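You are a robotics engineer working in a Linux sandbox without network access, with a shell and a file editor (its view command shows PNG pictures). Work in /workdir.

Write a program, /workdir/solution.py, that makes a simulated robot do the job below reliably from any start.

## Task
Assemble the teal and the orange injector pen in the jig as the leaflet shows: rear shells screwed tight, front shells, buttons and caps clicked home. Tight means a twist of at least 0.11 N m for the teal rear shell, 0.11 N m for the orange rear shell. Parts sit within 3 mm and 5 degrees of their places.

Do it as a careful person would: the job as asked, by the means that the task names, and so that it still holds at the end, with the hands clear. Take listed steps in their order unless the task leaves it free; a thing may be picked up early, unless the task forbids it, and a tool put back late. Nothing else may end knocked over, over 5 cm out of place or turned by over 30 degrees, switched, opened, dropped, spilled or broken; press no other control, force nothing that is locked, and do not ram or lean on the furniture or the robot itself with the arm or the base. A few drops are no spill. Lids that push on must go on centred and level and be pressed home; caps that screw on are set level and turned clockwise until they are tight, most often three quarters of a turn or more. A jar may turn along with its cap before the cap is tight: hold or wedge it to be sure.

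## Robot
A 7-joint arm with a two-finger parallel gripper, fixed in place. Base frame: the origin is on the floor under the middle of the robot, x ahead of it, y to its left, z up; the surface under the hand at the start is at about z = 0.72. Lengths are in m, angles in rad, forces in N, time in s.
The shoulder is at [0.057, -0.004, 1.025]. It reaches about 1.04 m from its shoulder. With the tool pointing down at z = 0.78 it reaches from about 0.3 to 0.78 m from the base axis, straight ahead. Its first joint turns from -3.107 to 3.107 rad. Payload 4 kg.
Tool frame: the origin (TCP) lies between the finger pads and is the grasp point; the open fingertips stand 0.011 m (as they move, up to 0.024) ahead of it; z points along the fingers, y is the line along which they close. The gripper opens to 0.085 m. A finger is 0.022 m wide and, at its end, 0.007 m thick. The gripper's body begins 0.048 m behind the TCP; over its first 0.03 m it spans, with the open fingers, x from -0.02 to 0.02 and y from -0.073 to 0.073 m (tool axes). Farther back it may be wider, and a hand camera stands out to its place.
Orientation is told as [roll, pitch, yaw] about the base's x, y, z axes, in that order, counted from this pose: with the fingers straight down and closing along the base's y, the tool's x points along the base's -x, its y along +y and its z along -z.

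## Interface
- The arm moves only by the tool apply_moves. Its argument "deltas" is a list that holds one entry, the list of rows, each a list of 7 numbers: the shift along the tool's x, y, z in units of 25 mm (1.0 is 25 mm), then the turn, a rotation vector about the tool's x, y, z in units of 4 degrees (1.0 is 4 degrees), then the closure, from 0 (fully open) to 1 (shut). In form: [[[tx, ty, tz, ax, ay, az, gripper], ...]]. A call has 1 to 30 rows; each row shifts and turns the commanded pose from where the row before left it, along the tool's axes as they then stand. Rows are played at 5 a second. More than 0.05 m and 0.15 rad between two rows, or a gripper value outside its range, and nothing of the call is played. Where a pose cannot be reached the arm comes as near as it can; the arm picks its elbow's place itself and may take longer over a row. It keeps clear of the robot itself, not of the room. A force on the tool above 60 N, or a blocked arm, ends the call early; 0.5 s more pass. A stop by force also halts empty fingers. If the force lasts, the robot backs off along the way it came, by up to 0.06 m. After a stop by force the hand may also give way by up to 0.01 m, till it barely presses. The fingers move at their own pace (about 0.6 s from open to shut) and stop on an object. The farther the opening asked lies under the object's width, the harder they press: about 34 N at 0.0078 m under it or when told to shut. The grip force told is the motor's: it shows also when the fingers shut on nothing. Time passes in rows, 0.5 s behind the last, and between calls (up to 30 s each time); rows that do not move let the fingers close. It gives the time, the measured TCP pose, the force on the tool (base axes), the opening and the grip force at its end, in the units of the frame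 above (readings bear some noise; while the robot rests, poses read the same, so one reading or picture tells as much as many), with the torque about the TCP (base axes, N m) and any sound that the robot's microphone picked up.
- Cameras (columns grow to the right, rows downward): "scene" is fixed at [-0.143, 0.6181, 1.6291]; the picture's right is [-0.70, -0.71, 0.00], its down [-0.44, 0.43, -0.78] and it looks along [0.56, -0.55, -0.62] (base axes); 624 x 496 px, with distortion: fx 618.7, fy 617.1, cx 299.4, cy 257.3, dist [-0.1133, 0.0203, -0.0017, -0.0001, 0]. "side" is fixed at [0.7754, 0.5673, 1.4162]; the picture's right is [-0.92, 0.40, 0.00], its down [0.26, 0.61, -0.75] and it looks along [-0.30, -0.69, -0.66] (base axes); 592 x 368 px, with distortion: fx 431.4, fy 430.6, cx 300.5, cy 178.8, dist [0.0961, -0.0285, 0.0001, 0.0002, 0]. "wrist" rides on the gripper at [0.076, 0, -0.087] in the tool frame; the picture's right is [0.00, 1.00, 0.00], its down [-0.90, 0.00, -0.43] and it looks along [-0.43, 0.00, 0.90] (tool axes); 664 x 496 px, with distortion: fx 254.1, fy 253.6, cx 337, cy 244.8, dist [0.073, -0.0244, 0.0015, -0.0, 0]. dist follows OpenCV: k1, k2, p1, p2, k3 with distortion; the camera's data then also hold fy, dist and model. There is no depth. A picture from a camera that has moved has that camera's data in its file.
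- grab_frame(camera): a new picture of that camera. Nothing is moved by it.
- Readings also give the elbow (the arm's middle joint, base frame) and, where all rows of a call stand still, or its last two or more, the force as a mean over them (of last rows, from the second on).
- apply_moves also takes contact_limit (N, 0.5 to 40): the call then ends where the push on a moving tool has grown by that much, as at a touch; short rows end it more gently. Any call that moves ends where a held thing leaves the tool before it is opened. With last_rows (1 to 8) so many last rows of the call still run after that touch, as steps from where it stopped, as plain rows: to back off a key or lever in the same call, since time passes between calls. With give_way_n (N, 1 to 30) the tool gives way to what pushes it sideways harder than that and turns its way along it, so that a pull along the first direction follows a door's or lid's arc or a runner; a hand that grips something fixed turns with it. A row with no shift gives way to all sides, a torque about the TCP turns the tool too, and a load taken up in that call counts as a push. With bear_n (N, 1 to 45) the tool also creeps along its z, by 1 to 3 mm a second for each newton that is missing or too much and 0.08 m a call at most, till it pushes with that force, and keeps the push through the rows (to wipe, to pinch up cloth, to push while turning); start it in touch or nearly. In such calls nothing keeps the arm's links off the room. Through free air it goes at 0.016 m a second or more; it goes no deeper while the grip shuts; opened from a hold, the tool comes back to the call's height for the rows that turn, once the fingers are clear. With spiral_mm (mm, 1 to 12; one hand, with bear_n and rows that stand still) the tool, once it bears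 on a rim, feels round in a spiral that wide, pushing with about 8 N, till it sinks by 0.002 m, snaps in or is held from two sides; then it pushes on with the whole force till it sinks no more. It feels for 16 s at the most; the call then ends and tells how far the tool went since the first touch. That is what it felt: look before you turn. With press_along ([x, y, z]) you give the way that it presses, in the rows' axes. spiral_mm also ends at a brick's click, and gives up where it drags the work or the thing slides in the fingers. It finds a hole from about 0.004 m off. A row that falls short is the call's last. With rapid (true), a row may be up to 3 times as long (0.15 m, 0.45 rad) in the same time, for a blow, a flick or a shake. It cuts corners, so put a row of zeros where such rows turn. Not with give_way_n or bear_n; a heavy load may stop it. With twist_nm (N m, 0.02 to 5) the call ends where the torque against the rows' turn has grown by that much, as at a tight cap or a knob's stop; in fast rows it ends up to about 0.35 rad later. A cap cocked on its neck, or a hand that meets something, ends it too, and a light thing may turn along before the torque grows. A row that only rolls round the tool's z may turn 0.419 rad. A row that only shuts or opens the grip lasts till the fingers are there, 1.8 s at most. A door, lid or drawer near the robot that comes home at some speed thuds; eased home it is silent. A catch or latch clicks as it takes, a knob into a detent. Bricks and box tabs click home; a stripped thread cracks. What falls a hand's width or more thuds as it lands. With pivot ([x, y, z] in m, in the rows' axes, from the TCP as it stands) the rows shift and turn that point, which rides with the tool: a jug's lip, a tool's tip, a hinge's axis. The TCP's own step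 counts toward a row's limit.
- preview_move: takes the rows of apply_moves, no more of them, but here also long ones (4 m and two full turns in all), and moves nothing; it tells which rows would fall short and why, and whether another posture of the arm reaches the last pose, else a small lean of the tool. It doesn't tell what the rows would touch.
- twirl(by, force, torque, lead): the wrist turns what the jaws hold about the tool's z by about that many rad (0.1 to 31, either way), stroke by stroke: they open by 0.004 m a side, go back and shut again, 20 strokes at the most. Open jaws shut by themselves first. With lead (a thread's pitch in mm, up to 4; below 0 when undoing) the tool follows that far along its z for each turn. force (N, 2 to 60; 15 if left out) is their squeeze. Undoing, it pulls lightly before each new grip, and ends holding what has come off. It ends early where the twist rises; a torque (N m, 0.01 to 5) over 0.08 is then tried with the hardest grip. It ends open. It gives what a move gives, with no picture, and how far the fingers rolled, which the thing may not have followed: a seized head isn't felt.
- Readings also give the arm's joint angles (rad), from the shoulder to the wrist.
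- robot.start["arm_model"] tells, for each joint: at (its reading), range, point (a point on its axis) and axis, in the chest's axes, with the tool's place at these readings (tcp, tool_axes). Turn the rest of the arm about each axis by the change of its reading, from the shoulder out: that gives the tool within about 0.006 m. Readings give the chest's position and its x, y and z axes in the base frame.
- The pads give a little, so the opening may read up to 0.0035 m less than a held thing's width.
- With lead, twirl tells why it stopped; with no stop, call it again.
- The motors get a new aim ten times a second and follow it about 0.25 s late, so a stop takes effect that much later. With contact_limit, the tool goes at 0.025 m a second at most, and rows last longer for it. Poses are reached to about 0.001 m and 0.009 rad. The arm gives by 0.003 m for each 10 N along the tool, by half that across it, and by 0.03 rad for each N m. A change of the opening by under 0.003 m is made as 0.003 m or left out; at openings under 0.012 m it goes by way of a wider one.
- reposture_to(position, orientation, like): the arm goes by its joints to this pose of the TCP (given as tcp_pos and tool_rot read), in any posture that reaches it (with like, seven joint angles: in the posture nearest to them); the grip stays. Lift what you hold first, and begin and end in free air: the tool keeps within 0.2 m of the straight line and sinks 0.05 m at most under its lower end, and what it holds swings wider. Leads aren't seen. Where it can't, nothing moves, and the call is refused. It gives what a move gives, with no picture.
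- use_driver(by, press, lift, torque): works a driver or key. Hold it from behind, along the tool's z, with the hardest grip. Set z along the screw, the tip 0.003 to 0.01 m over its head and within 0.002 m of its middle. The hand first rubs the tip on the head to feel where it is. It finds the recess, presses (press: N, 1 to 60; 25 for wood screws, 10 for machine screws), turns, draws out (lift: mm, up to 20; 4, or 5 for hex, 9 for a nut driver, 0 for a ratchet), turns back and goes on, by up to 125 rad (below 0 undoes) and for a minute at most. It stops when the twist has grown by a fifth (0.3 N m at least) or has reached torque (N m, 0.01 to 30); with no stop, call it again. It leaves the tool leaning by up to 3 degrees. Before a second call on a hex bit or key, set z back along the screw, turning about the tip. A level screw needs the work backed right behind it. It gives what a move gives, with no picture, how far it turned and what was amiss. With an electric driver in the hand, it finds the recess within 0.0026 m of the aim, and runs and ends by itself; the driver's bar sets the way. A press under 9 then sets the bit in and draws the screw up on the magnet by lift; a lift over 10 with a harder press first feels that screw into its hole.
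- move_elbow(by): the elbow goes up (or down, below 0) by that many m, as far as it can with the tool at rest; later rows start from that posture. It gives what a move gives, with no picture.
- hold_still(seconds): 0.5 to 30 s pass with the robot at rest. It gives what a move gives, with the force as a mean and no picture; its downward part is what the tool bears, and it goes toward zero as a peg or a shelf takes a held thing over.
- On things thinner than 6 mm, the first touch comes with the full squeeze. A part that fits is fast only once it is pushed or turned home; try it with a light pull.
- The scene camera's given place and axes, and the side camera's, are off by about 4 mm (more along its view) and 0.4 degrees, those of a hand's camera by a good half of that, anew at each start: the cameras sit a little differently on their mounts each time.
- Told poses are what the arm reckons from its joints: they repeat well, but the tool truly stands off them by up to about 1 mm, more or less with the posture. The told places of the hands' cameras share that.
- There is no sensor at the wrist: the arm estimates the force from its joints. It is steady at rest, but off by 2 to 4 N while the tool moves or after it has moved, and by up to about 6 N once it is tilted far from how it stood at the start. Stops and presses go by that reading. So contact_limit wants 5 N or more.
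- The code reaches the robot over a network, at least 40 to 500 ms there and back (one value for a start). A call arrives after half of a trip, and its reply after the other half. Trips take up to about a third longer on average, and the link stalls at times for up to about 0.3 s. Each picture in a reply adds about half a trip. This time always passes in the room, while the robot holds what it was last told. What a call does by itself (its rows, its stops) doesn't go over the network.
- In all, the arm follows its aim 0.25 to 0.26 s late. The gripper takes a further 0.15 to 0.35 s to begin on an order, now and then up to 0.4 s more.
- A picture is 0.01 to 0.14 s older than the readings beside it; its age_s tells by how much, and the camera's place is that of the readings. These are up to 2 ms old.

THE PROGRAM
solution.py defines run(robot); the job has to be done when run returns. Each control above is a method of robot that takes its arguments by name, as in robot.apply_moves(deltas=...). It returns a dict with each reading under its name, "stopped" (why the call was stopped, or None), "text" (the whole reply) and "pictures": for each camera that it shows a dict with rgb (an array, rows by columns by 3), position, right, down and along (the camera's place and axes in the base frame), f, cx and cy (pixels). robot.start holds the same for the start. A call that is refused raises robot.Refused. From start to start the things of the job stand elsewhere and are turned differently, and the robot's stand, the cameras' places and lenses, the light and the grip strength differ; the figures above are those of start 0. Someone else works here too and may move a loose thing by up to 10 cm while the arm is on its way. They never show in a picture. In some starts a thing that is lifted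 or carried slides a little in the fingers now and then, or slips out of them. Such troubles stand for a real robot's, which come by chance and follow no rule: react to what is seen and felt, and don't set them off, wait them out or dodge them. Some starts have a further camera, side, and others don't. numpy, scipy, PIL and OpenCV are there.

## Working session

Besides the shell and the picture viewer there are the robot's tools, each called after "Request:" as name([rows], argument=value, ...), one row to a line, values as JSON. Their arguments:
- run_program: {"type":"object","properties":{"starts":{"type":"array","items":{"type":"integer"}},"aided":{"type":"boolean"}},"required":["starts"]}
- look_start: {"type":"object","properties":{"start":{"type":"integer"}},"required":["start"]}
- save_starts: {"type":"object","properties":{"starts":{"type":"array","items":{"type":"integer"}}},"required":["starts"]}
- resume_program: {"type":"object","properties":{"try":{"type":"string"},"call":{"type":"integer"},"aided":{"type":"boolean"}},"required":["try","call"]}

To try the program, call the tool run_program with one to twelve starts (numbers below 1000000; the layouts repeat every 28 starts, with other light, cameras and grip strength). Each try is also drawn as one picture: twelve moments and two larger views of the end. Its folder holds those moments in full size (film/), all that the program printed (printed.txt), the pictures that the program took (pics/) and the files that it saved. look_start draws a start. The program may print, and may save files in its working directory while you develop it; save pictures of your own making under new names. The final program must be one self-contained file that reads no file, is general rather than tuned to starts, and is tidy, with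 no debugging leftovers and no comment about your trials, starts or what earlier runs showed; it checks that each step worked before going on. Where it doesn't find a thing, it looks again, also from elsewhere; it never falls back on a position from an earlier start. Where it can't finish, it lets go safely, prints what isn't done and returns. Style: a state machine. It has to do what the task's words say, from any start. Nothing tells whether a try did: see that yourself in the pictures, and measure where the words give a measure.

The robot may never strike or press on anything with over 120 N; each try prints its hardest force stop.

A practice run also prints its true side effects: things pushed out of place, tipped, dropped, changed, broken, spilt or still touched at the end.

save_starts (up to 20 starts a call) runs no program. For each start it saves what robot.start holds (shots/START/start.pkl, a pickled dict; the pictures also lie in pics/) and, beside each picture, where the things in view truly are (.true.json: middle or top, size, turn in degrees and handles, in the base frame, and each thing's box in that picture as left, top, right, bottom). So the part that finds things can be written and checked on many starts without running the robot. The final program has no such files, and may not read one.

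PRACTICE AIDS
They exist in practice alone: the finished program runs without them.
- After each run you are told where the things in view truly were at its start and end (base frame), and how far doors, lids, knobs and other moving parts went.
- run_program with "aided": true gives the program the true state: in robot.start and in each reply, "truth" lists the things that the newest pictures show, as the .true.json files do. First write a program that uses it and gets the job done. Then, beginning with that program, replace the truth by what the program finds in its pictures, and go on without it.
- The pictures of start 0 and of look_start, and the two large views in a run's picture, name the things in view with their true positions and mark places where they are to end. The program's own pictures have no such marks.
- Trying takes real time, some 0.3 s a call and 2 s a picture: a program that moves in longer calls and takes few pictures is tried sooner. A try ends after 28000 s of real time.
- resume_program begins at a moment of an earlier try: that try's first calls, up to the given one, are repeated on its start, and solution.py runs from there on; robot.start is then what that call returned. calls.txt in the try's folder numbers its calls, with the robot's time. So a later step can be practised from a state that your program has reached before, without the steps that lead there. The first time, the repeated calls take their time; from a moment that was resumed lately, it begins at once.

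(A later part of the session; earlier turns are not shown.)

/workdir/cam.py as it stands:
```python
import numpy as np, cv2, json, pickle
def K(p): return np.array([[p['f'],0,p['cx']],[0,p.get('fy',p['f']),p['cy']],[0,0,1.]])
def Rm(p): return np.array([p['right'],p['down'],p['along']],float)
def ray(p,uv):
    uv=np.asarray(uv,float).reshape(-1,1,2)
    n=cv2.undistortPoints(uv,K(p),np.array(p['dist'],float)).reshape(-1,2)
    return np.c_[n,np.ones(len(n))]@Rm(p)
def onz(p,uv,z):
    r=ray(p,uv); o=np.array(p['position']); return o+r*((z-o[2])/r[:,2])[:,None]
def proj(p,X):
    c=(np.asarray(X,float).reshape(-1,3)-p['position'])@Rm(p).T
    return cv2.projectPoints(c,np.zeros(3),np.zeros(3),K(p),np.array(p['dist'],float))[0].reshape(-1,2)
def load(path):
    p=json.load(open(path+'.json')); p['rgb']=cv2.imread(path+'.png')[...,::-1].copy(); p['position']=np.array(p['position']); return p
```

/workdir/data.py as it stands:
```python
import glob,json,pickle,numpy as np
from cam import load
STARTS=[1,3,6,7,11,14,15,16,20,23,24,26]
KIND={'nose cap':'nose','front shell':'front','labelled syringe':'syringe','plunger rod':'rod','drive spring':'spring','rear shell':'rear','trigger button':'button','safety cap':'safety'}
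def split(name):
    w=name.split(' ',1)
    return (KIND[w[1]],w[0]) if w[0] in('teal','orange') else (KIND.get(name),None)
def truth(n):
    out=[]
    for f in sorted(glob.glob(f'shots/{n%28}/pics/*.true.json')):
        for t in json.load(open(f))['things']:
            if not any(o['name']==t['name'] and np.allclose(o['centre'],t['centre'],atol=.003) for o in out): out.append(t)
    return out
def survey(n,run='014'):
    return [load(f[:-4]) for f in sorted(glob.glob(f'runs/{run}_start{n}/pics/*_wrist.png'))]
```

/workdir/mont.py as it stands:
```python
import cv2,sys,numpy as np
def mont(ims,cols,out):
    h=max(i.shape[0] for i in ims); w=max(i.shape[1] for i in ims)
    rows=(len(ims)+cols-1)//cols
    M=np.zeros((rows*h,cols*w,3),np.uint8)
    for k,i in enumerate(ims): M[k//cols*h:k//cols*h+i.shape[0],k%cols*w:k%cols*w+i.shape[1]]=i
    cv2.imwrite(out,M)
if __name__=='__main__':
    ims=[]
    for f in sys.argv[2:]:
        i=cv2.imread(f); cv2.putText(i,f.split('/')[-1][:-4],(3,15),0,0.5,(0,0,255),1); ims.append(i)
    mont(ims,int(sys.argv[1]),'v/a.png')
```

```bash
cd /workdir && cat src/3_scene.py; cat dev.py; cat t10.py; cat solution.py
```

```text
# ---------------------------------------------------------------- finding things

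TRAY_HALF = np.array([85, 85]) * MM
JIG_HALF = np.array([85, 40]) * MM
NEST_GAP = 90 * MM
TRAY_PLACES = (  # where on a tray (mm), the post that stands there, and the part that usually does
    ((-62, -60), "low ring", "nose cap"), ((0, -60), "stud", "safety cap"),
    ((-62, 0), "peg", None), ((0, 0), "short tube", None), ((62, 0), "tall tube", None),
    ((-62, 60), "stud", "trigger button"), ((0, 60), "socket", "front shell"), ((62, 60), "socket", "rear shell"))


def find_trays(views):
    """The two dark squares on the table."""
    cell = 2 * MM
    xy = grid(cell)
    dark = mosaic(views, [view.looks["grey"] * ramp(view.light, 0.7, 0.55) for view in views], xy, PLATE)
    table = mosaic(views, [view.looks["table"] for view in views], xy, PLATE)
    size = int(np.hypot(*dark.shape))
    inner, outer = (2 * int((TRAY_HALF[0] + more) / cell) + 1 for more in (0, 8 * MM))
    found = []
    for heading in np.arange(0, np.pi / 2, 0.02):
        spin = turn(UP * heading)[1::-1, 1::-1]
        to_grid = np.c_[spin, np.array(dark.shape[::-1]) / 2 - spin @ (size / 2, size / 2)]
        d, t = (cv2.warpAffine(m, to_grid, (size, size), flags=cv2.INTER_LINEAR | cv2.WARP_INVERSE_MAP)
                for m in (dark, table))
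        rim = cv2.blur(t, (outer, outer)) * outer ** 2 - cv2.blur(t, (inner, inner)) * inner ** 2
        score = cv2.blur(d - 2 * t, (inner, inner)) + 0.5 * rim / (outer ** 2 - inner ** 2)
        for _ in COLOURS:
            _, top, _, at = cv2.minMaxLoc(score)
            found.append((top, Plate(AREA[0] + ((to_grid @ (*at, 1))[::-1] + 0.5) * cell, heading, TRAY_HALF)))
            cv2.circle(score, at, inner, -1, -1)
    trays = []
    for top, tray in sorted(found, key=lambda f: -f[0]):
        if top > 0.8 and all(other.outside(tray.middle) > 0.06 for other in trays):
            trays.append(tray)
    return trays[:2]


def floor_at(xy, plates):
    """The height of what a thing at these places rests on."""
    raised = np.zeros(xy.shape[:-1], bool)
    for plate in plates:
        raised |= plate.outside(xy) < 3 * MM
    return np.where(raised, PLATE, TABLE)


def candidates(kind, colour, xy, floor, axes, views, frees, count):
    """The poses of a thing at places xy, with one of the axes, that match the pictures best."""
    shape = SHAPES[kind]
    lift = shape.length / 2 * abs(axes[:, 2]) + shape.radius * np.hypot(axes[:, 0], axes[:, 1])
    signs = [cv2.dilate(view.looks[colour] * free, disc(8)) if colour else cv2.dilate(view.looks["pale"], disc(1))
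             for view, free in zip(views, frees)]
    keep = mosaic(views, signs, xy, floor + lift.mean()) > 0.4
    centres = at_height(xy[keep], floor[keep]) + lift[:, None, None] * UP
    centres, axes = centres.reshape(-1, 3), np.repeat(axes, keep.sum(), 0)
    score, seen = likeness(kind, colour, centres, axes, views, frees)
    score *= ramp(seen, 0.1, 0.4)
    things = []
    while len(things) < count and len(score) and score.max() > 0.25:
        i = score.argmax()
        things.append(Thing(kind, colour, centres[i] - axes[i] * shape.length / 2, axes[i].copy()))
        score[(np.linalg.norm(centres - centres[i], axis=1) < 12 * MM) & (axes @ axes[i] > 0.8)] = 0
    return things


def nearest_views(views, point, count=5):
    showing = [view for view in views if sample(view.clear, view.project(point[None]))[0] > 0]
    return sorted(showing, key=lambda view: np.linalg.norm(view.eye - point))[:count]


def overlap(a, b):
    """Whether two things would run into each other."""
    for one, other in ((a, b), (b, a)):
        points, bands = one.skin(4 * MM, -2 * MM), other.bands
        h = points @ other.axis - bands[:, :3] @ other.axis if False else ((points[:, None] - bands[:, :3]) * other.axis).sum(-1)
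        out = np.linalg.norm(np.cross(points - other.base, other.axis), axis=1)[:, None]
        if not one.shape.hole and ((h > 0) & (h < bands[:, 6]) & (out < bands[:, 7] - MM) & (out > other.shape.hole)).any():
            return True
    return False


def freedom(thing):
    """The moves that are open to a thing that rests on something."""
    if abs(thing.axis[2]) > 0.999:
        return SLIDING
    return twists(np.diag([4, 4, 2.5]) * MM, [0.2 * UP, 0.1 * unit(np.cross(thing.axis, UP))])


STANDING = UP[None]
LYING = level(np.arange(0, 2 * np.pi, np.pi / 10))


class Scene:
    """What is known of the table: plates, posts, nests, loose parts, the pens so far, and a map of all else."""

    def __init__(self):
        self.mount = np.zeros(6)
        self.plates, self.posts, self.loose = [], [], []
        self.nests = {}
        self.pens = {colour: [] for colour in COLOURS}
        self.clutter = None

    def things(self, but=None):
        everything = self.posts + list(self.nests.values()) + self.loose + sum(self.pens.values(), [])
        return [thing for thing in everything if thing is not but]

    def rate(self, thing, views, frees, others):
        """Fits a thing to the pictures and gives how well it then matches them, in colour and in edges."""
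        near = nearest_views(views, thing.centre)
        edges = fit([(thing, freedom(thing))], near, others)[0]
        colour, seen = likeness(thing.kind, thing.colour, thing.centre[None], thing.axis[None], views, frees)
        thing.dbg = (round(float(colour[0]), 2), round(float(edges), 2), round(float(seen[0]), 1))
        return (colour[0] + edges) * ramp(seen[0], 0.1, 0.4)

    def find(self, wanted, views, xy, axes, least):
        """Looks at the places xy for things of the wanted (kind, colour); gives those that match well enough."""
        known = self.things()
        frees = [view.without(known) for view in views]
        floor = floor_at(xy, self.plates)
        rated = []
        for kind, colour in sorted(set(wanted), key=str):
            for thing in candidates(kind, colour, xy, floor, axes, views, frees, wanted.count((kind, colour)) + 3):
                rated.append((self.rate(thing, views, frees, known), thing))
        wanted, found = list(wanted), []
        self.rated = rated
        for score, thing in sorted(rated, key=lambda r: -r[0]):
            solid = [t for t in known + found if t not in self.posts]
            if score > least and (thing.kind, thing.colour) in wanted and not any(overlap(thing, t) for t in solid):
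                wanted.remove((thing.kind, thing.colour))
                found.append(thing)
                thing.score = score
        return found

    def find_jig(self, views):
        """The teal and the orange ring that lie as far apart as the nests do."""
        xy, clears = grid(3 * MM).reshape(-1, 2), [view.clear for view in views]
        teal, orange = ([(self.rate(ring, views, clears, []), ring)
                         for ring in candidates("nest", colour, xy, np.full(len(xy), PLATE), STANDING, views, clears, 4)]
                        for colour in COLOURS)
        pairs = [(p + q, a, b) for p, a in teal for q, b in orange
                 if abs(np.linalg.norm(a.base - b.base) - NEST_GAP) < 6 * MM]
        if pairs:
            self.nests = dict(zip(COLOURS, max(pairs, key=lambda pair: pair[0])[1:]))
        return bool(pairs)

    def lay_out(self, views):
        """Finds the trays and the jig, and the error of the camera's mount."""
        self.plates = find_trays(views)
        for view in views:
            view.know_plates(self.plates)
        if len(self.plates) < 2 or not self.find_jig(views):
            return False
        shells = [(kind, colour) for kind in ("front shell", "rear shell") for colour in COLOURS]
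        self.calibrate(views, self.find(shells, views, grid(3 * MM).reshape(-1, 2), STANDING, 0.6))
        teal, orange = (self.nests[colour].base[:2] for colour in COLOURS)
        self.plates = find_trays(views) + [Plate((teal + orange) / 2, np.arctan2(*(teal - orange)[::-1]), JIG_HALF)]
        for view in views:
            view.know_plates(self.plates)
        return len(self.plates) == 3

    def calibrate(self, views, parts):
        """Corrects the camera's mount and the places of the nests and of standing parts, all at once."""
        things = list(self.nests.values()) + [part for part in parts if part.axis[2] > 0.999 and part.kind != "spring"]
        fit([(thing, SLIDING) for thing in things], views, mount=self.mount, blurs=(4, 3, 2, 1.3, 0.9, 0.6, 0.5, 0.5))

    def set_posts(self):
        """Puts the posts on the trays, each turned and mirrored the way that its parts show."""
        self.posts = []
        places = np.array([place for place, _, _ in TRAY_PLACES]) * MM
        for tray in self.plates[:2]:
            ways = [tray.place(places[:, ::swap] * (sx, sy)) for swap in (1, -1) for sx in (1, -1) for sy in (1, -1)]
            votes = [sum(part.kind == kind and np.linalg.norm(part.base[:2] - xy) < 25 * MM
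                         for xy, (_, _, kind) in zip(way, TRAY_PLACES) for part in self.loose) for way in ways]
            for way, vote in zip(ways, votes):
                if vote == max(votes):
                    self.posts += [Thing(post, None, np.r_[xy, PLATE], UP) for xy, (_, post, _) in zip(way, TRAY_PLACES)]

    def map_clutter(self, views):
        """The height of whatever else stands on the table: the space through which nothing known is seen."""
        xy = grid(CLUTTER_CELL)
        known = self.things()
        through = [cv2.morphologyEx(np.maximum(view.bare, 1 - view.without(known, 2 * MM)), cv2.MORPH_CLOSE, disc(1))
                   for view in views]
        through = [cv2.erode(np.float32(t > 0.5), disc(1)) * view.clear for t, view in zip(through, views)]
        green = mosaic(views, [view.looks["table"] for view in views], xy, TABLE) > 0.6
        table = np.zeros(green.shape, np.uint8)
        cv2.fillConvexPoly(table, cv2.convexHull(cv2.findNonZero(cv2.erode(np.uint8(green), disc(3)))), 1)
        self.table, self.clutter = table > 0, np.full(green.shape, TABLE, np.float32)
        filled = table
        for z in np.arange(PLATE + 5 * MM, 1.0, 0.01):
            reached = cv2.dilate(filled, disc(1)) > 0 if z > 0.75 else filled > 0
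            points = at_height(xy[reached], z)
            passes = sum(sample(t, view.project(points)) > 0.5 for t, view in zip(through, views))
            filled = np.zeros_like(table)
            filled[reached] = passes < (2 if z < 0.8 else 1)
            self.clutter[filled > 0] = z + 0.01


CLUTTER_CELL = 5 * MM
import glob,time,sys
for f in sorted(glob.glob('/workdir/src/*.py')): exec(compile(open(f).read(),f,'exec'))
from data import *
from mont import mont
def tool_of(p):
    y=np.array(p['right']); z=unit(-0.429*np.array(p['down'])+0.9033*np.array(p['along'])); R=np.c_[np.cross(y,z),y,z]
    return np.array(p['position'])-R@[0.076,0,-0.087],R
def view_of(p,opening=0.085,mount=np.zeros(6)): return View(p,*tool_of(p),opening,mount)
NAME={'nose':'nose cap','front':'front shell','syringe':'syringe','rod':'plunger rod','spring':'spring','rear':'rear shell','button':'trigger button','safety':'safety cap'}
def true_things(T):
    out=[]
    for t in T:
        k,c=split(t['name'])
        if k is None: continue
        th=Thing(NAME[k],c,np.zeros(3),UP.copy()); th.base=np.array(t['centre'])-UP*th.shape.length/2; th.tilt=t['tilt']; th.yaw=t['yaw']; out.append(th)
    return out
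def bgr(v): return np.clip(v.image[...,::-1],0,255).astype(np.uint8).copy()
def draw(v,things,s=1,im=None):
    im=cv2.resize(bgr(v),None,fx=s,fy=s,interpolation=cv2.INTER_CUBIC) if im is None else im
    for t in things:
        P,_=edge_points(v,t,[])
        for x,y in (v.project(P)+0.5)*s-0.5: cv2.circle(im,(int(round(x)),int(round(y))),0,(255,0,255),-1)
    return im
from dev import *
import pickle
ims=[]
WANT=[(k,c if k not in('plunger rod','spring') else None) for k in list(SHAPES)[:8] for c in COLOURS]
for n in [int(a) for a in sys.argv[1:]] or STARTS:
    V=[view_of(p) for p in survey(n)[1:]]; TT=true_things(truth(n)); S=Scene(); t0=time.time()
    ok=S.lay_out(V); t1=time.time(); xy=grid(3*MM).reshape(-1,2)
    def rep(found):
        s=''
        for sc,t in sorted(S.rated,key=lambda r:-r[0]):
            tr=min(TT,key=lambda u:np.linalg.norm((u.centre-t.centre))); d=np.linalg.norm((tr.centre-t.centre))
            good=tr.kind==t.kind and d<.005
            if (t in found)!=good and sc>0.7 and not(good and any(f.kind==t.kind and np.linalg.norm(f.centre-t.centre)<.005 for f in found)) and (t in found or d>0.02 or good or sc>1.15) or (t in found and sc<1.1): s+=f" [{'+' if t in found else ''}{t.kind[:4]}{'*' if good else '@'+tr.kind[:4] if d<.02 else '@'+str(t.centre[:2].round(2))} {sc:.2f} {t.dbg}]"
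        print('   ',s)
    S.loose=S.find([w for w in WANT if w[1]],V,xy,STANDING,0.8); rep(S.loose); t2=time.time()
    S.set_posts(); S.calibrate(V,S.loose)
    f=S.find([w for w in WANT if not w[1]],V,xy,STANDING,0.8); rep(f); S.loose+=f; t3=time.time()
    S.map_clutter(V)
    print(n,ok,len(S.loose),len(S.posts),(S.mount*1e3).round(1),np.diff([t0,t1,t2,t3,time.time()]).round(1),'jig',S.plates[2].middle.round(3),round(np.degrees(S.plates[2].heading),1),flush=True)
    im=cv2.applyColorMap(np.uint8((S.clutter-TABLE)/0.29*255),cv2.COLORMAP_JET); im[~S.table]//=2; im=cv2.resize(im,None,fx=2,fy=2,interpolation=0)
    for t in S.things(): cv2.circle(im,tuple(int(x) for x in ((t.centre[:2]-AREA[0])/2.5e-3)[::-1]),int(t.shape.radius/2.5e-3),(255,255,255),1)
    cv2.imwrite(f'v/clut{n}.png',im[::-1,::-1]); pickle.dump((S.mount,S.plates,S.posts,S.loose,S.nests,S.clutter,S.table),open(f'v/scene{n}.pkl','wb'))
import numpy as np, cv2, pickle, os
from scipy.spatial.transform import Rotation as Rot
R0=np.diag([-1.,1,-1])
def rot_of(rpy): return Rot.from_euler('xyz',rpy).as_matrix()@R0
def rpy_of(R): return Rot.from_matrix(R@R0).as_euler('xyz')
class Arm:
    def __init__(s,robot):
        s.r=robot; s.last=robot.start; s.g=1-robot.start['width']/0.085; s.g=min(1,max(0,s.g)); s.n=0
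    @property
    def p(s): return np.array(s.last['tcp_pos'])
    @property
    def R(s): return rot_of(s.last['tool_rot'])
    def rows(s,p0,Ra,p1,Rb,g,step=0.04,ang=0.14):
        rv=Rot.from_matrix(Ra.T@Rb).as_rotvec()
        n=max(1,int(np.ceil(max(np.linalg.norm(p1-p0)/step,np.linalg.norm(rv)/ang))))
        out=[];R=Ra
        for i in range(n):
            out.append([*(R.T@(p1-p0)/n/0.025),*(np.degrees(rv/n)/4),g]); R=R@Rot.from_rotvec(rv/n).as_matrix()
        return [[float(x) for x in r] for r in out]
    def play(s,rows,**kw):
        for i in range(0,len(rows),30):
            s.last=s.r.apply_moves(deltas=[rows[i:i+30]],**kw)
            if s.last['stopped']: break
        return s.last
    def go(s,p,R=None,g=None,step=0.04,**kw):
        if g is not None: s.g=g
        R=s.R if R is None else R
        r=s.play(s.rows(s.p,s.R,np.array(p,float),R,s.g,step),**kw)
        return r
    def show(s,tag=''):
        l=s.last
        print(tag,'t',l['time'],'p',l['tcp_pos'],'r',l['tool_rot'],'F',l['contact_force'],'M',l['moment'],'w',l['width'],'ff',l['finger_force'],'stop',l['stopped'], {k:v for k,v in l.items() if k not in ('time','tcp_pos','tool_rot','contact_force','moment','width','finger_force','stopped','text','pictures','truth','joint angles','elbow','joints allow a turn about the tool\'s z of','chest position','chest axes','arm_model')},list(l.get('pictures',{})))
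    def pic(s,cam='wrist'):
        return s.r.grab_frame(camera=cam)['pictures'][cam]
def run(robot):
    a=Arm(robot)
    def pose(r,az,head,z=0.94): return np.array([r*np.cos(az),r*np.sin(az),z]),az+np.pi+head
    az0=np.arctan2(a.p[1],a.p[0]); sg=1 if az0>0 else -1
    p,yaw=pose(0.5,az0,-1.57,1.03)
    a.last=robot.reposture_to(position=p.tolist(),orientation=[0,0,float(yaw)],like=[float(az0),0.4,0,1.4,0,1.3,-1.57])
    cp,cy=p,yaw
    for p,yaw in [pose(0.52,sg*z,-1.57) for z in np.linspace(0.85,-0.85,7)]+[pose(0.66,sg*z,1.57) for z in np.linspace(-0.65,0.65,6)]:
        n=int(np.ceil(max(np.linalg.norm(p-cp)/0.045,abs(yaw-cy)/0.145)))
        rows=[[*(rot_of([0,0,cy+(yaw-cy)*i/n]).T@(p-cp)/n/0.025).tolist(),0,0,float(-np.degrees(yaw-cy)/n/4),0] for i in range(n)]
        a.play(rows+[[0.]*7]); cp,cy=p,yaw
        print(((a.p-p)*1e3).round(1),a.last['time'],a.last['joint angles'],a.last['stopped']); a.pic()
    print('\n'*3000)
```

```bash
cd /workdir; cat data.py; cat exp2.py; ls runs; cat shots/0/pics/000_scene.true.json | head -c 2500
```

```text
import glob,json,pickle,numpy as np
from cam import load
STARTS=[1,3,6,7,11,14,15,16,20,23,24,26]
KIND={'nose cap':'nose','front shell':'front','labelled syringe':'syringe','plunger rod':'rod','drive spring':'spring','rear shell':'rear','trigger button':'button','safety cap':'safety'}
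def split(name):
    w=name.split(' ',1)
    return (KIND[w[1]],w[0]) if w[0] in('teal','orange') else (KIND.get(name),None)
def truth(n):
    out=[]
    for f in sorted(glob.glob(f'shots/{n%28}/pics/*.true.json')):
        for t in json.load(open(f))['things']:
            if not any(o['name']==t['name'] and np.allclose(o['centre'],t['centre'],atol=.003) for o in out): out.append(t)
    return out
def survey(n,run='014'):
    return [load(f[:-4]) for f in sorted(glob.glob(f'runs/{run}_start{n}/pics/*_wrist.png'))]
def run(robot):
    a=Arm(robot); G=1.; a.g=1-0.020/0.085
    def tr():
        r=robot.grab_frame(camera='scene')
        x=[(t['centre'],t['yaw'],t['tilt']) for t in r['truth'] if t['name'][:7] in ('teal fr','teal re') ]
        return x,'rel',(x[1][1]-x[0][1]+180)%360-180
    def sh(tag,*x):
        l=a.last; print(tag,l['time'],l['tcp_pos'],l['tool_rot'],'j7',l['joint angles'][6],'F',l['contact_force'],'M',l['moment'][2],l['finger_force'],l.get('heard',''),(l['stopped'] or '')[:40],*x)
    def roll(ang,per=0.4,dz=0,**kw):
        n=int(np.ceil(abs(ang)/per)); a.play([[0,0,dz/n/0.025,0,0,np.degrees(ang/n)/4,a.g]]*n,**kw)
    def mv(d): a.play([[*(a.R.T@np.array(d)/0.025).tolist(),0,0,0,a.g],[0,0,0,0,0,0,a.g]])
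    def grip(g): a.g=g; a.play([[0,0,0,0,0,0,g]])
    mv([0,0,0.017]); sh('rel',tr()); grip(0.5); roll(-5.2); sh('back'); grip(G)
    P=np.array([0.6752,0.0902,a.p[2]])
    for F,lat,tw in ((30,0,0.3),(40,0,0.3),(45,0,0.3),(40,0.006,0.3),(40,0.012,0.3),(40,0.012,0.4),(40,0.012,0.5),(40,0.018,0.6),(40,0.018,0.8)):
        mv([0,lat,-0.002]); sh('side %s %s %s'%(F,lat,tw))
        a.play([[0,0,0,0,0,0,a.g]]*5,bear_n=F); sh('press')
        roll(0.5,per=0.03,bear_n=F,twist_nm=tw); sh('turn',*tr())
        if not a.last['stopped']: mv([0,-lat,F*0.0006])
        for j in range(2): mv((np.array(a.last['contact_force'])-[1,0.5,0])*[0.0003,0.0003,0.0006]+[*(P-a.p)[:2],0])
        sh('rel')
    print('\n'*3000)
003_start2
004_start0
005_start0
006_start2
007_start15
008_start2
009_start2
010_start2
011_start2
012_start2
013_start2
014_start1
014_start11
014_start14
014_start15
014_start16
014_start20
014_start23
014_start24
014_start26
014_start3
014_start6
014_start7
{"time_s": 0.0, "things": [{"name": "teal nose cap", "centre": [0.472, 0.137, 0.748], "size": [0.029, 0.029, 0.032], "yaw": -106.0, "tilt": 0, "foot_top_z": [0.732, 0.764], "box": [242, 357, 258, 379]}, {"name": "teal labelled syringe", "centre": [0.627, -0.108, 0.773], "size": [0.021, 0.021, 0.082], "yaw": -160.0, "tilt": 0, "foot_top_z": [0.732, 0.814], "box": [283, 246, 292, 278]}, {"name": "plunger rod", "centre": [0.495, -0.049, 0.749], "size": [0.018, 0.018, 0.058], "yaw": -59.0, "tilt": 0, "foot_top_z": [0.72, 0.778], "box": [306, 302, 315, 326]}, {"name": "drive spring", "centre": [0.527, -0.131, 0.737], "size": [0.016, 0.015, 0.034], "yaw": -76.0, "tilt": 0, "foot_top_z": [0.72, 0.754], "box": [323, 285, 331, 300]}, {"name": "orange nose cap", "centre": [0.621, -0.194, 0.748], "size": [0.029, 0.029, 0.032],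 "yaw": -103.0, "tilt": 0, "foot_top_z": [0.732, 0.764], "box": [311, 248, 323, 265]}, {"name": "orange labelled syringe", "centre": [0.486, -0.213, 0.761], "size": [0.021, 0.021, 0.082], "yaw": -34.0, "tilt": 0, "foot_top_z": [0.72, 0.802], "box": [364, 258, 373, 291]}, {"name": "plunger rod", "centre": [0.751, -0.231, 0.761], "size": [0.018, 0.018, 0.058], "yaw": 43.0, "tilt": 0, "foot_top_z": [0.732, 0.79], "box": [285, 212, 293, 233]}, {"name": "drive spring", "centre": [0.541, -0.082, 0.737], "size": [0.016, 0.015, 0.034], "yaw": 66.0, "tilt": 0, "foot_top_z": [0.72, 0.754], "box": [303, 292, 311, 308]}, {"name": "teal front shell", "centre": [0.565, 0.235, 0.767], "size": [0.029, 0.029, 0.07], "yaw": -106.0, "tilt": 0, "foot_top_z": [0.732, 0.802], "box": [167, 344, 185, 373]}, {"name": "teal rear shell", "centre": [0.624, 0.218, 0.774], "size": [0.029, 0.029, 0.084], "yaw": -106.0, "tilt": 0, "foot_top_z": [0.732, 0.816], "box": [155, 319, 174, 353]}, {"name": "teal trigger button", "centre": [0.505, 0.252, 0.74], "size": [0.021, 0.021, 0.016], "yaw": -106.0, "tilt": 0, "foot_top_z": [0.732, 0.748], "box": [183, 387, 197, 402]}, {"name": "teal safety cap", "centre": [0.532, 0.12, 0.743], "size": [0.029, 0.029, 0.022], "yaw": -106.0, "tilt": 0, "foot_top_z": [0.732, 0.754], "box": [228, 340, 244, 358]}, {"name": "orange front shell", "centre": [0.654, -0.325, 0.767], "size": [0.029, 0.029, 0.07], "yaw": -103.0, "tilt": 0, "foot_top_z": [0.732, 0.802], "box": [339, 206, 351, 230]}, {"name": "orange rear shell", "centre": [0.715, -0.338, 0.774], "size": [0.029, 0.029, 0.084], "yaw": -103.0, "tilt": 0, "foot_top_z": [0.732, 0.816], "box": [32
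```

View /workdir/start0/pics/000_scene.png

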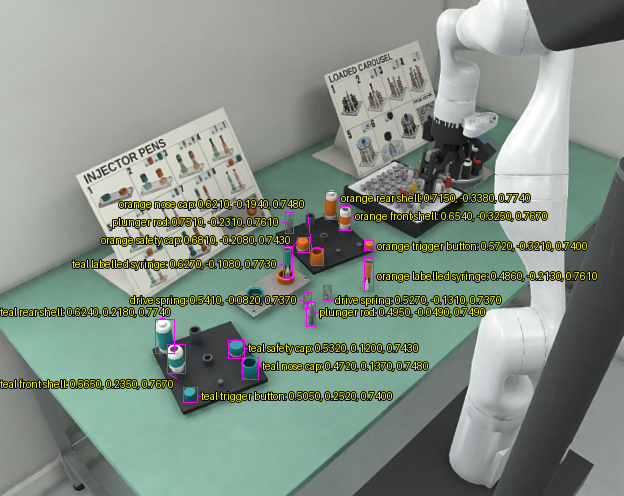

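```bash
cd /workdir && python3 -c "
import pickle
s=pickle.load(open('shots/0/start.pkl','rb'))
print({k:v for k,v in s.items() if k not in('pictures','text','arm_model')}); print(s['pictures']['wrist'].keys()); print(s['arm_model'])"; grep -n -i "snap\|stop [^N]" runs/009_start2/printed.txt | cut -c1-420 | head -30; ls runs/009_start2; cat cam.py | head -30
```

```text
{'stopped': None, 'time': 0.0, 'tcp_pos': [0.4177, -0.3432, 0.9741], 'tool_rot': [0.002, 0.0, 0.0], 'contact_force': [0.0, 0.0, 0.0], 'moment': [0.0, 0.0, 0.0], 'width': 0.0851, 'finger_force': 0.1, 'joint angles': [-0.707, 0.499, 0.098, 1.433, -0.051, 1.213, -2.332], 'elbow': [0.2101, -0.135, 1.3939], 'chest position': [-0.0, 0.0001, 1.0248], 'chest axes': [[1.0, 0.0004, 0.0], [-0.0004, 1.0, 0.0], [0.0, 0.0, 1.0]]}
dict_keys(['position', 'right', 'down', 'along', 'f', 'cx', 'cy', 'fy', 'dist', 'model', 'age_s', 'rgb'])
{'at': [-0.70721, 0.49882, 0.09774, 1.43292, -0.05079, 1.213, -2.33089], 'range': [[-3.05433, 3.05433], [-2.19911, 2.19911], [-3.05433, 3.05433], [0.03491, 2.53073], [-3.05433, 3.05433], [-2.04204, 2.04204], [-3.05433, 3.05433]], 'point': [[0.06, 0.0, -0.1284], [0.0565, -0.0041, 0.0], [0.1289, -0.0743, 0.1847], [0.2099, -0.1353, 0.3692], [0.349, -0.2722, 0.2957], [0.4174, -0.344, 0.2586], [0.4176, -0.3437, 0.0911]], 'axis': [[0.0, 0.0, 1.0], [0.6497, 0.7602, 0.0], [-0.3637, 0.3108, -0.8781], [0.7117, 0.7009, -0.0467], [-0.6453, 0.6786, 0.3509], [0.7249, 0.6889, 0.0008], [-0.0001, -0.001, 1.0]], 'slides': [False, False, False, False, False, False, False], 'tcp': [0.4176, -0.3435, -0.0509], 'tool_axes': [[-1.0, 0.0002, -0.0001], [0.0002, 1.0, 0.001], [0.0001, 0.001, -1.0]]}
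12:in err [-0.7 -0.1 16.3] t 36.8 p [0.6746, 0.0902, 0.7873] r [0.003, -0.003, 3.14] F [0.1, 0.5, 0.8] M [0.1, 0.14, 0.08] w 0.0283 ff 42.8 stop stopped in row 1: the force on the tool changed by as much as was asked; the commanded pose now lies on the row's line, as far along as the tool got {'stopped in row 1': "the force on the tool changed by as much as was asked; the commanded pose now lies on the row's line, as
26:in err [0.4 0.2 5.4] t 57.5 p [0.6759, 0.0905, 0.7994] r [0.0, 0.004, 3.138] F [0.8, 0.4, 1.7] M [0.02, -0.03, 0.1] w 0.0288 ff 44.5 stop stopped in row 2: the force on the tool changed by as much as was asked; the commanded pose now lies on the row's line, as far along as the tool got {'stopped in row 2': "the force on the tool changed by as much as was asked; the commanded pose now lies on the row's line, as far
32:open t 61.5 p [0.6762, 0.0903, 0.7968] r [0.0, 0.004, 3.138] F [1.8, 1.2, 1.1] M [-0.11, 0.18, 0.04] w 0.0428 ff 0.1 stop None {'mean force': [1.46, 1.11, 1.41], 'heard': 'snap'} []
43:in err [ 0.4 -0.1  9.1] t 79.2 p [0.6761, 0.0902, 0.8291] r [0.001, -0.002, -3.136] F [0.6, 1.2, 0.3] M [-0.06, 0.17, 0.16] w 0.0205 ff 44.4 stop stopped in row 3: the force on the tool changed by as much as was asked; the commanded pose now lies on the row's line, as far along as the tool got {'stopped in row 3': "the force on the tool changed by as much as was asked; the commanded pose now lies on the row's line
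57:in err [ 0.7 -0.  12. ] t 100.1 p [0.6757, 0.0903, 0.865] r [-0.002, 0.0, 3.135] F [1.6, 0.7, 1.2] M [0.05, -0.01, 0.09] w 0.0099 ff 44.3 stop stopped in row 2: the force on the tool changed by as much as was asked; the commanded pose now lies on the row's line, as far along as the tool got {'stopped in row 2': "the force on the tool changed by as much as was asked; the commanded pose now lies on the row's line, a
71:in err [ 1.1 -0.2  9.4] t 117.8 p [0.6764, 0.0901, 0.8754] r [-0.002, 0.002, -3.14] F [0.9, 0.5, 1.7] M [0.04, 0.03, 0.04] w 0.0156 ff 18.4 stop stopped in row 2: the force on the tool changed by as much as was asked; the commanded pose now lies on the row's line, as far along as the tool got {'stopped in row 2': "the force on the tool changed by as much as was asked; the commanded pose now lies on the row's line,
85:in err [ 0.7 -0.3 10.4] t 138.4 p [0.6759, 0.09, 0.8784] r [0.004, -0.002, 3.138] F [0.5, 0.5, 0.4] M [0.15, 0.09, 0.27] w 0.0288 ff 44.2 stop stopped in row 3: the force on the tool changed by as much as was asked; the commanded pose now lies on the row's line, as far along as the tool got {'stopped in row 3': "the force on the tool changed by as much as was asked; the commanded pose now lies on the row's line, a
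144:in err [1.2 0.2 9.7] t 343.3 p [0.6764, 0.0905, 0.9067] r [0.0, 0.0, -3.14] F [0.8, -0.2, 1.8] M [0.12, 0.42, 0.16] w 0.0207 ff 35.1 stop stopped in row 1: the force on the tool changed by as much as was asked; the commanded pose now lies on the row's line, as far along as the tool got {'heard': 'snap', 'stopped in row 1': "the force on the tool changed by as much as was asked; the commanded pose now lies on the 
161:in err [0.2 0.5 9.8] t 362.5 p [0.6756, 0.0908, 0.9088] r [-0.003, 0.002, -3.141] F [-0.1, 1.1, 1.2] M [0.33, 0.25, 0.28] w 0.0288 ff 37.3 stop stopped in row 1: the force on the tool changed by as much as was asked; the commanded pose now lies on the row's line, as far along as the tool got {'heard': 'snap', 'stopped in row 1': "the force on the tool changed by as much as was asked; the commanded pose now lies o
calls.txt
film
film.png
pics
printed.txt
solution.py
import numpy as np, cv2, json, pickle
def K(p): return np.array([[p['f'],0,p['cx']],[0,p.get('fy',p['f']),p['cy']],[0,0,1.]])
def Rm(p): return np.array([p['right'],p['down'],p['along']],float)
def ray(p,uv):
    uv=np.asarray(uv,float).reshape(-1,1,2)
    n=cv2.undistortPoints(uv,K(p),np.array(p['dist'],float)).reshape(-1,2)
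    return np.c_[n,np.ones(len(n))]@Rm(p)
def onz(p,uv,z):
    r=ray(p,uv); o=np.array(p['position']); return o+r*((z-o[2])/r[:,2])[:,None]
def proj(p,X):
    c=(np.asarray(X,float).reshape(-1,3)-p['position'])@Rm(p).T
    return cv2.projectPoints(c,np.zeros(3),np.zeros(3),K(p),np.array(p['dist'],float))[0].reshape(-1,2)
def load(path):
    p=json.load(open(path+'.json')); p['rgb']=cv2.imread(path+'.png')[...,::-1].copy(); p['position']=np.array(p['position']); return p
```

```bash
cd /workdir && sed -n 24,34p runs/009_start2/printed.txt | cut -c1-260; sed -n 1,200p exp1.py
```

```text
over err [ 1.3 -0.  -0. ] t 54.8 p [0.6768, 0.0903, 0.836] r [0.0, 0.004, 3.138] F [-0.2, 0.5, 0.1] M [0.07, 0.02, 0.25] w 0.0288 ff 44.1 stop None {} []
   truth [([0.677, 0.09, 0.809], 1)]
in err [0.4 0.2 5.4] t 57.5 p [0.6759, 0.0905, 0.7994] r [0.0, 0.004, 3.138] F [0.8, 0.4, 1.7] M [0.02, -0.03, 0.1] w 0.0288 ff 44.5 stop stopped in row 2: the force on the tool changed by as much as was asked; the commanded pose now lies on the row's line, as
   bottom z 0.7374
   truth [([0.676, 0.091, 0.772], 1)]
click err [ 0.5 -0.2 13.1] t 59.8 p [0.6764, 0.0903, 0.7985] r [0.002, 0.004, 3.138] F [-6.1, -0.8, 20.2] M [-0.06, 0.26, 0.1] w 0.0288 ff 43.5 stop None {} []
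   bottom z 0.7364999999999999
   truth [([0.676, 0.09, 0.772], 1)]
open t 61.5 p [0.6762, 0.0903, 0.7968] r [0.0, 0.004, 3.138] F [1.8, 1.2, 1.1] M [-0.11, 0.18, 0.04] w 0.0428 ff 0.1 stop None {'mean force': [1.46, 1.11, 1.41], 'heard': 'snap'} []
up err [-0.4 -0.6 -0.2] t 62.6 p [0.6755, 0.0899, 0.8252] r [0.0, 0.004, 3.138] F [1.8, 0.4, -0.6] M [-0.07, 0.09, 0.22] w 0.0428 ff 0.1 stop None {} []
   truth [([0.675, 0.09, 0.771], 0)]
def run(robot):
    a=Arm(robot); cp=cR=None
    truth={}
    def note(r):
        seen={}
        for t in r.get('truth',[]): seen.setdefault(t['name'],[]).append(t)
        return seen
    T0=note(robot.start)
    def to(p,R=None,g=None,tag=None,extra=1,step=0.04,**kw):
        nonlocal cp,cR
        p=np.array(p,float); R=cR if R is None else R
        if g is not None: a.g=g
        a.play(a.rows(cp,cR,p,R,a.g,step)+[[0,0,0,0,0,0,a.g]]*extra,**kw); cp,cR=p,R
        e=(a.p-p)*1e3
        if a.last['stopped'] or 'bear_n' in kw: cp,cR=a.p,a.R
        elif not kw: cp=cp+(0.4 if np.linalg.norm(e)<1.5 else 1)*e*1e-3
        if tag: a.show(tag+' err '+str(e.round(1)))
    def grip(w,tag=None):
        a.g=float(np.clip(1-w/0.085,0,1)); a.play([[0,0,0,0,0,0,a.g]])
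        if tag: a.show(tag)
    def look(name=None):
        r=robot.grab_frame(camera='wrist'); v=View(r['pictures']['wrist'],mount)
        if name: print('   truth',[(t['centre'],t['tilt']) for t in note(r).get(name,[])])
        return v
    a.last=robot.reposture_to(position=[0.5,0,1.03],orientation=[0,0,2.6],like=[0,0.4,0,1.4,0,1.3,-0.5])
    cp,cR=a.p,a.R
    mount=np.zeros(6)
    rings=np.array(RINGS); mid=rings.mean(0); V=[]
    for yaw,z in ((1.6,0.87),(3.14,0.87),(4.7,0.87),(3.14,0.98)):
        to([*mid[:2],z],rot_of([0,0,yaw])); V.append(look())
    for v in V: v.free[280:]=0
    mount,xy=calibrate(V,[(SH['ring'],r) for r in rings]); print(xy)
    nest=xy[0]
    R=rot_of([0,0,1.57]); 
    # name, shape, tip height above bottom, width, entry z (bottom), seat z guess
    for name,k,tip,w,entry,seat,click in [('teal nose cap','nose',19,29,748,732,0),('teal front shell','front',38,29,764,736,1),('teal labelled syringe','syringe',64,14.6,806,736,0),('plunger rod','rod',38,10,826,795,0),('drive spring','spring',16,15,862,830,0),('teal rear shell','rear',50,29,872,798,2),('teal trigger button','button',3,21,882,874,1),('teal safety cap','safety',5,29,890,874,1)]:
        t=min(T0[name],key=lambda t:np.hypot(t['centre'][0]-0.58,t['centre'][1]-0.2) if k!='spring' else abs(t['centre'][1]-0.08))
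        b=np.array([*t['centre'][:2],t['foot_top_z'][0]]); dz=(tip+24)*MM
        R=rot_of([0,0,3.14])
        to([cp[0],cp[1],0.97]); to([b[0],b[1],0.97],R,g=1-(w+22)/85)
        to(b+[0,0,dz+0.05]); v=look(name); b2,q=fit_upright([v],SH[k],b); print(name,'fit',((b2-b)*1e3).round(1),round(q,2))
        to(b2+[0,0,dz+0.05]); to(b2+[0,0,dz],tag='at'); v=look(); b3,q=fit_upright([v],SH[k],b2); print(name,'fit',((b3-b)*1e3).round(1),round(q,2))
        off=b3-a.p; 
        grip((w-(9 if k!='spring' else 4))*MM,'grip')
        to([cp[0],cp[1],max(0.9,entry*MM+dz+0.02)]); look(name)
        along=off@R[:,0]*R[:,0]
        p=np.r_[nest,0]-along
        to([p[0],p[1],cp[2]]); 
        to([p[0],p[1],entry*MM+dz+0.01],tag='over'); look(name)
        to([p[0],p[1],seat*MM+dz-0.004],tag='in',extra=0,contact_limit=8); print('   bottom z',a.p[2]-dz); look(name)
        if click==1:
            to(cp-[0,0,0.014],tag='click',extra=0,contact_limit=30,step=0.002); print('   bottom z',a.p[2]-dz);  look(name)
        if click==2:
            for i in range(3):
                a.last=robot.twirl(by=15,force=25,torque=0.15,lead=2); print(a.last['text']); look(name)
                if a.last['stopped']: break
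            cp,cR=a.p,a.R
        grip((w+14)*MM,'open'); to(cp+[0,0,0.04],tag='up'); look(name); robot.grab_frame(camera='scene')
    to([0.6,0.3,1.12],rot_of([0,0,2.7]))
    for w in (0.085,0.045,0.01):
        grip(w); robot.grab_frame(camera='side'); robot.grab_frame(camera='scene'); robot.grab_frame(camera='wrist'); a.show('G')
    to(cp,rot_of([0,0,4.27]))
    robot.grab_frame(camera='side'); robot.grab_frame(camera='scene'); a.show('G')
```

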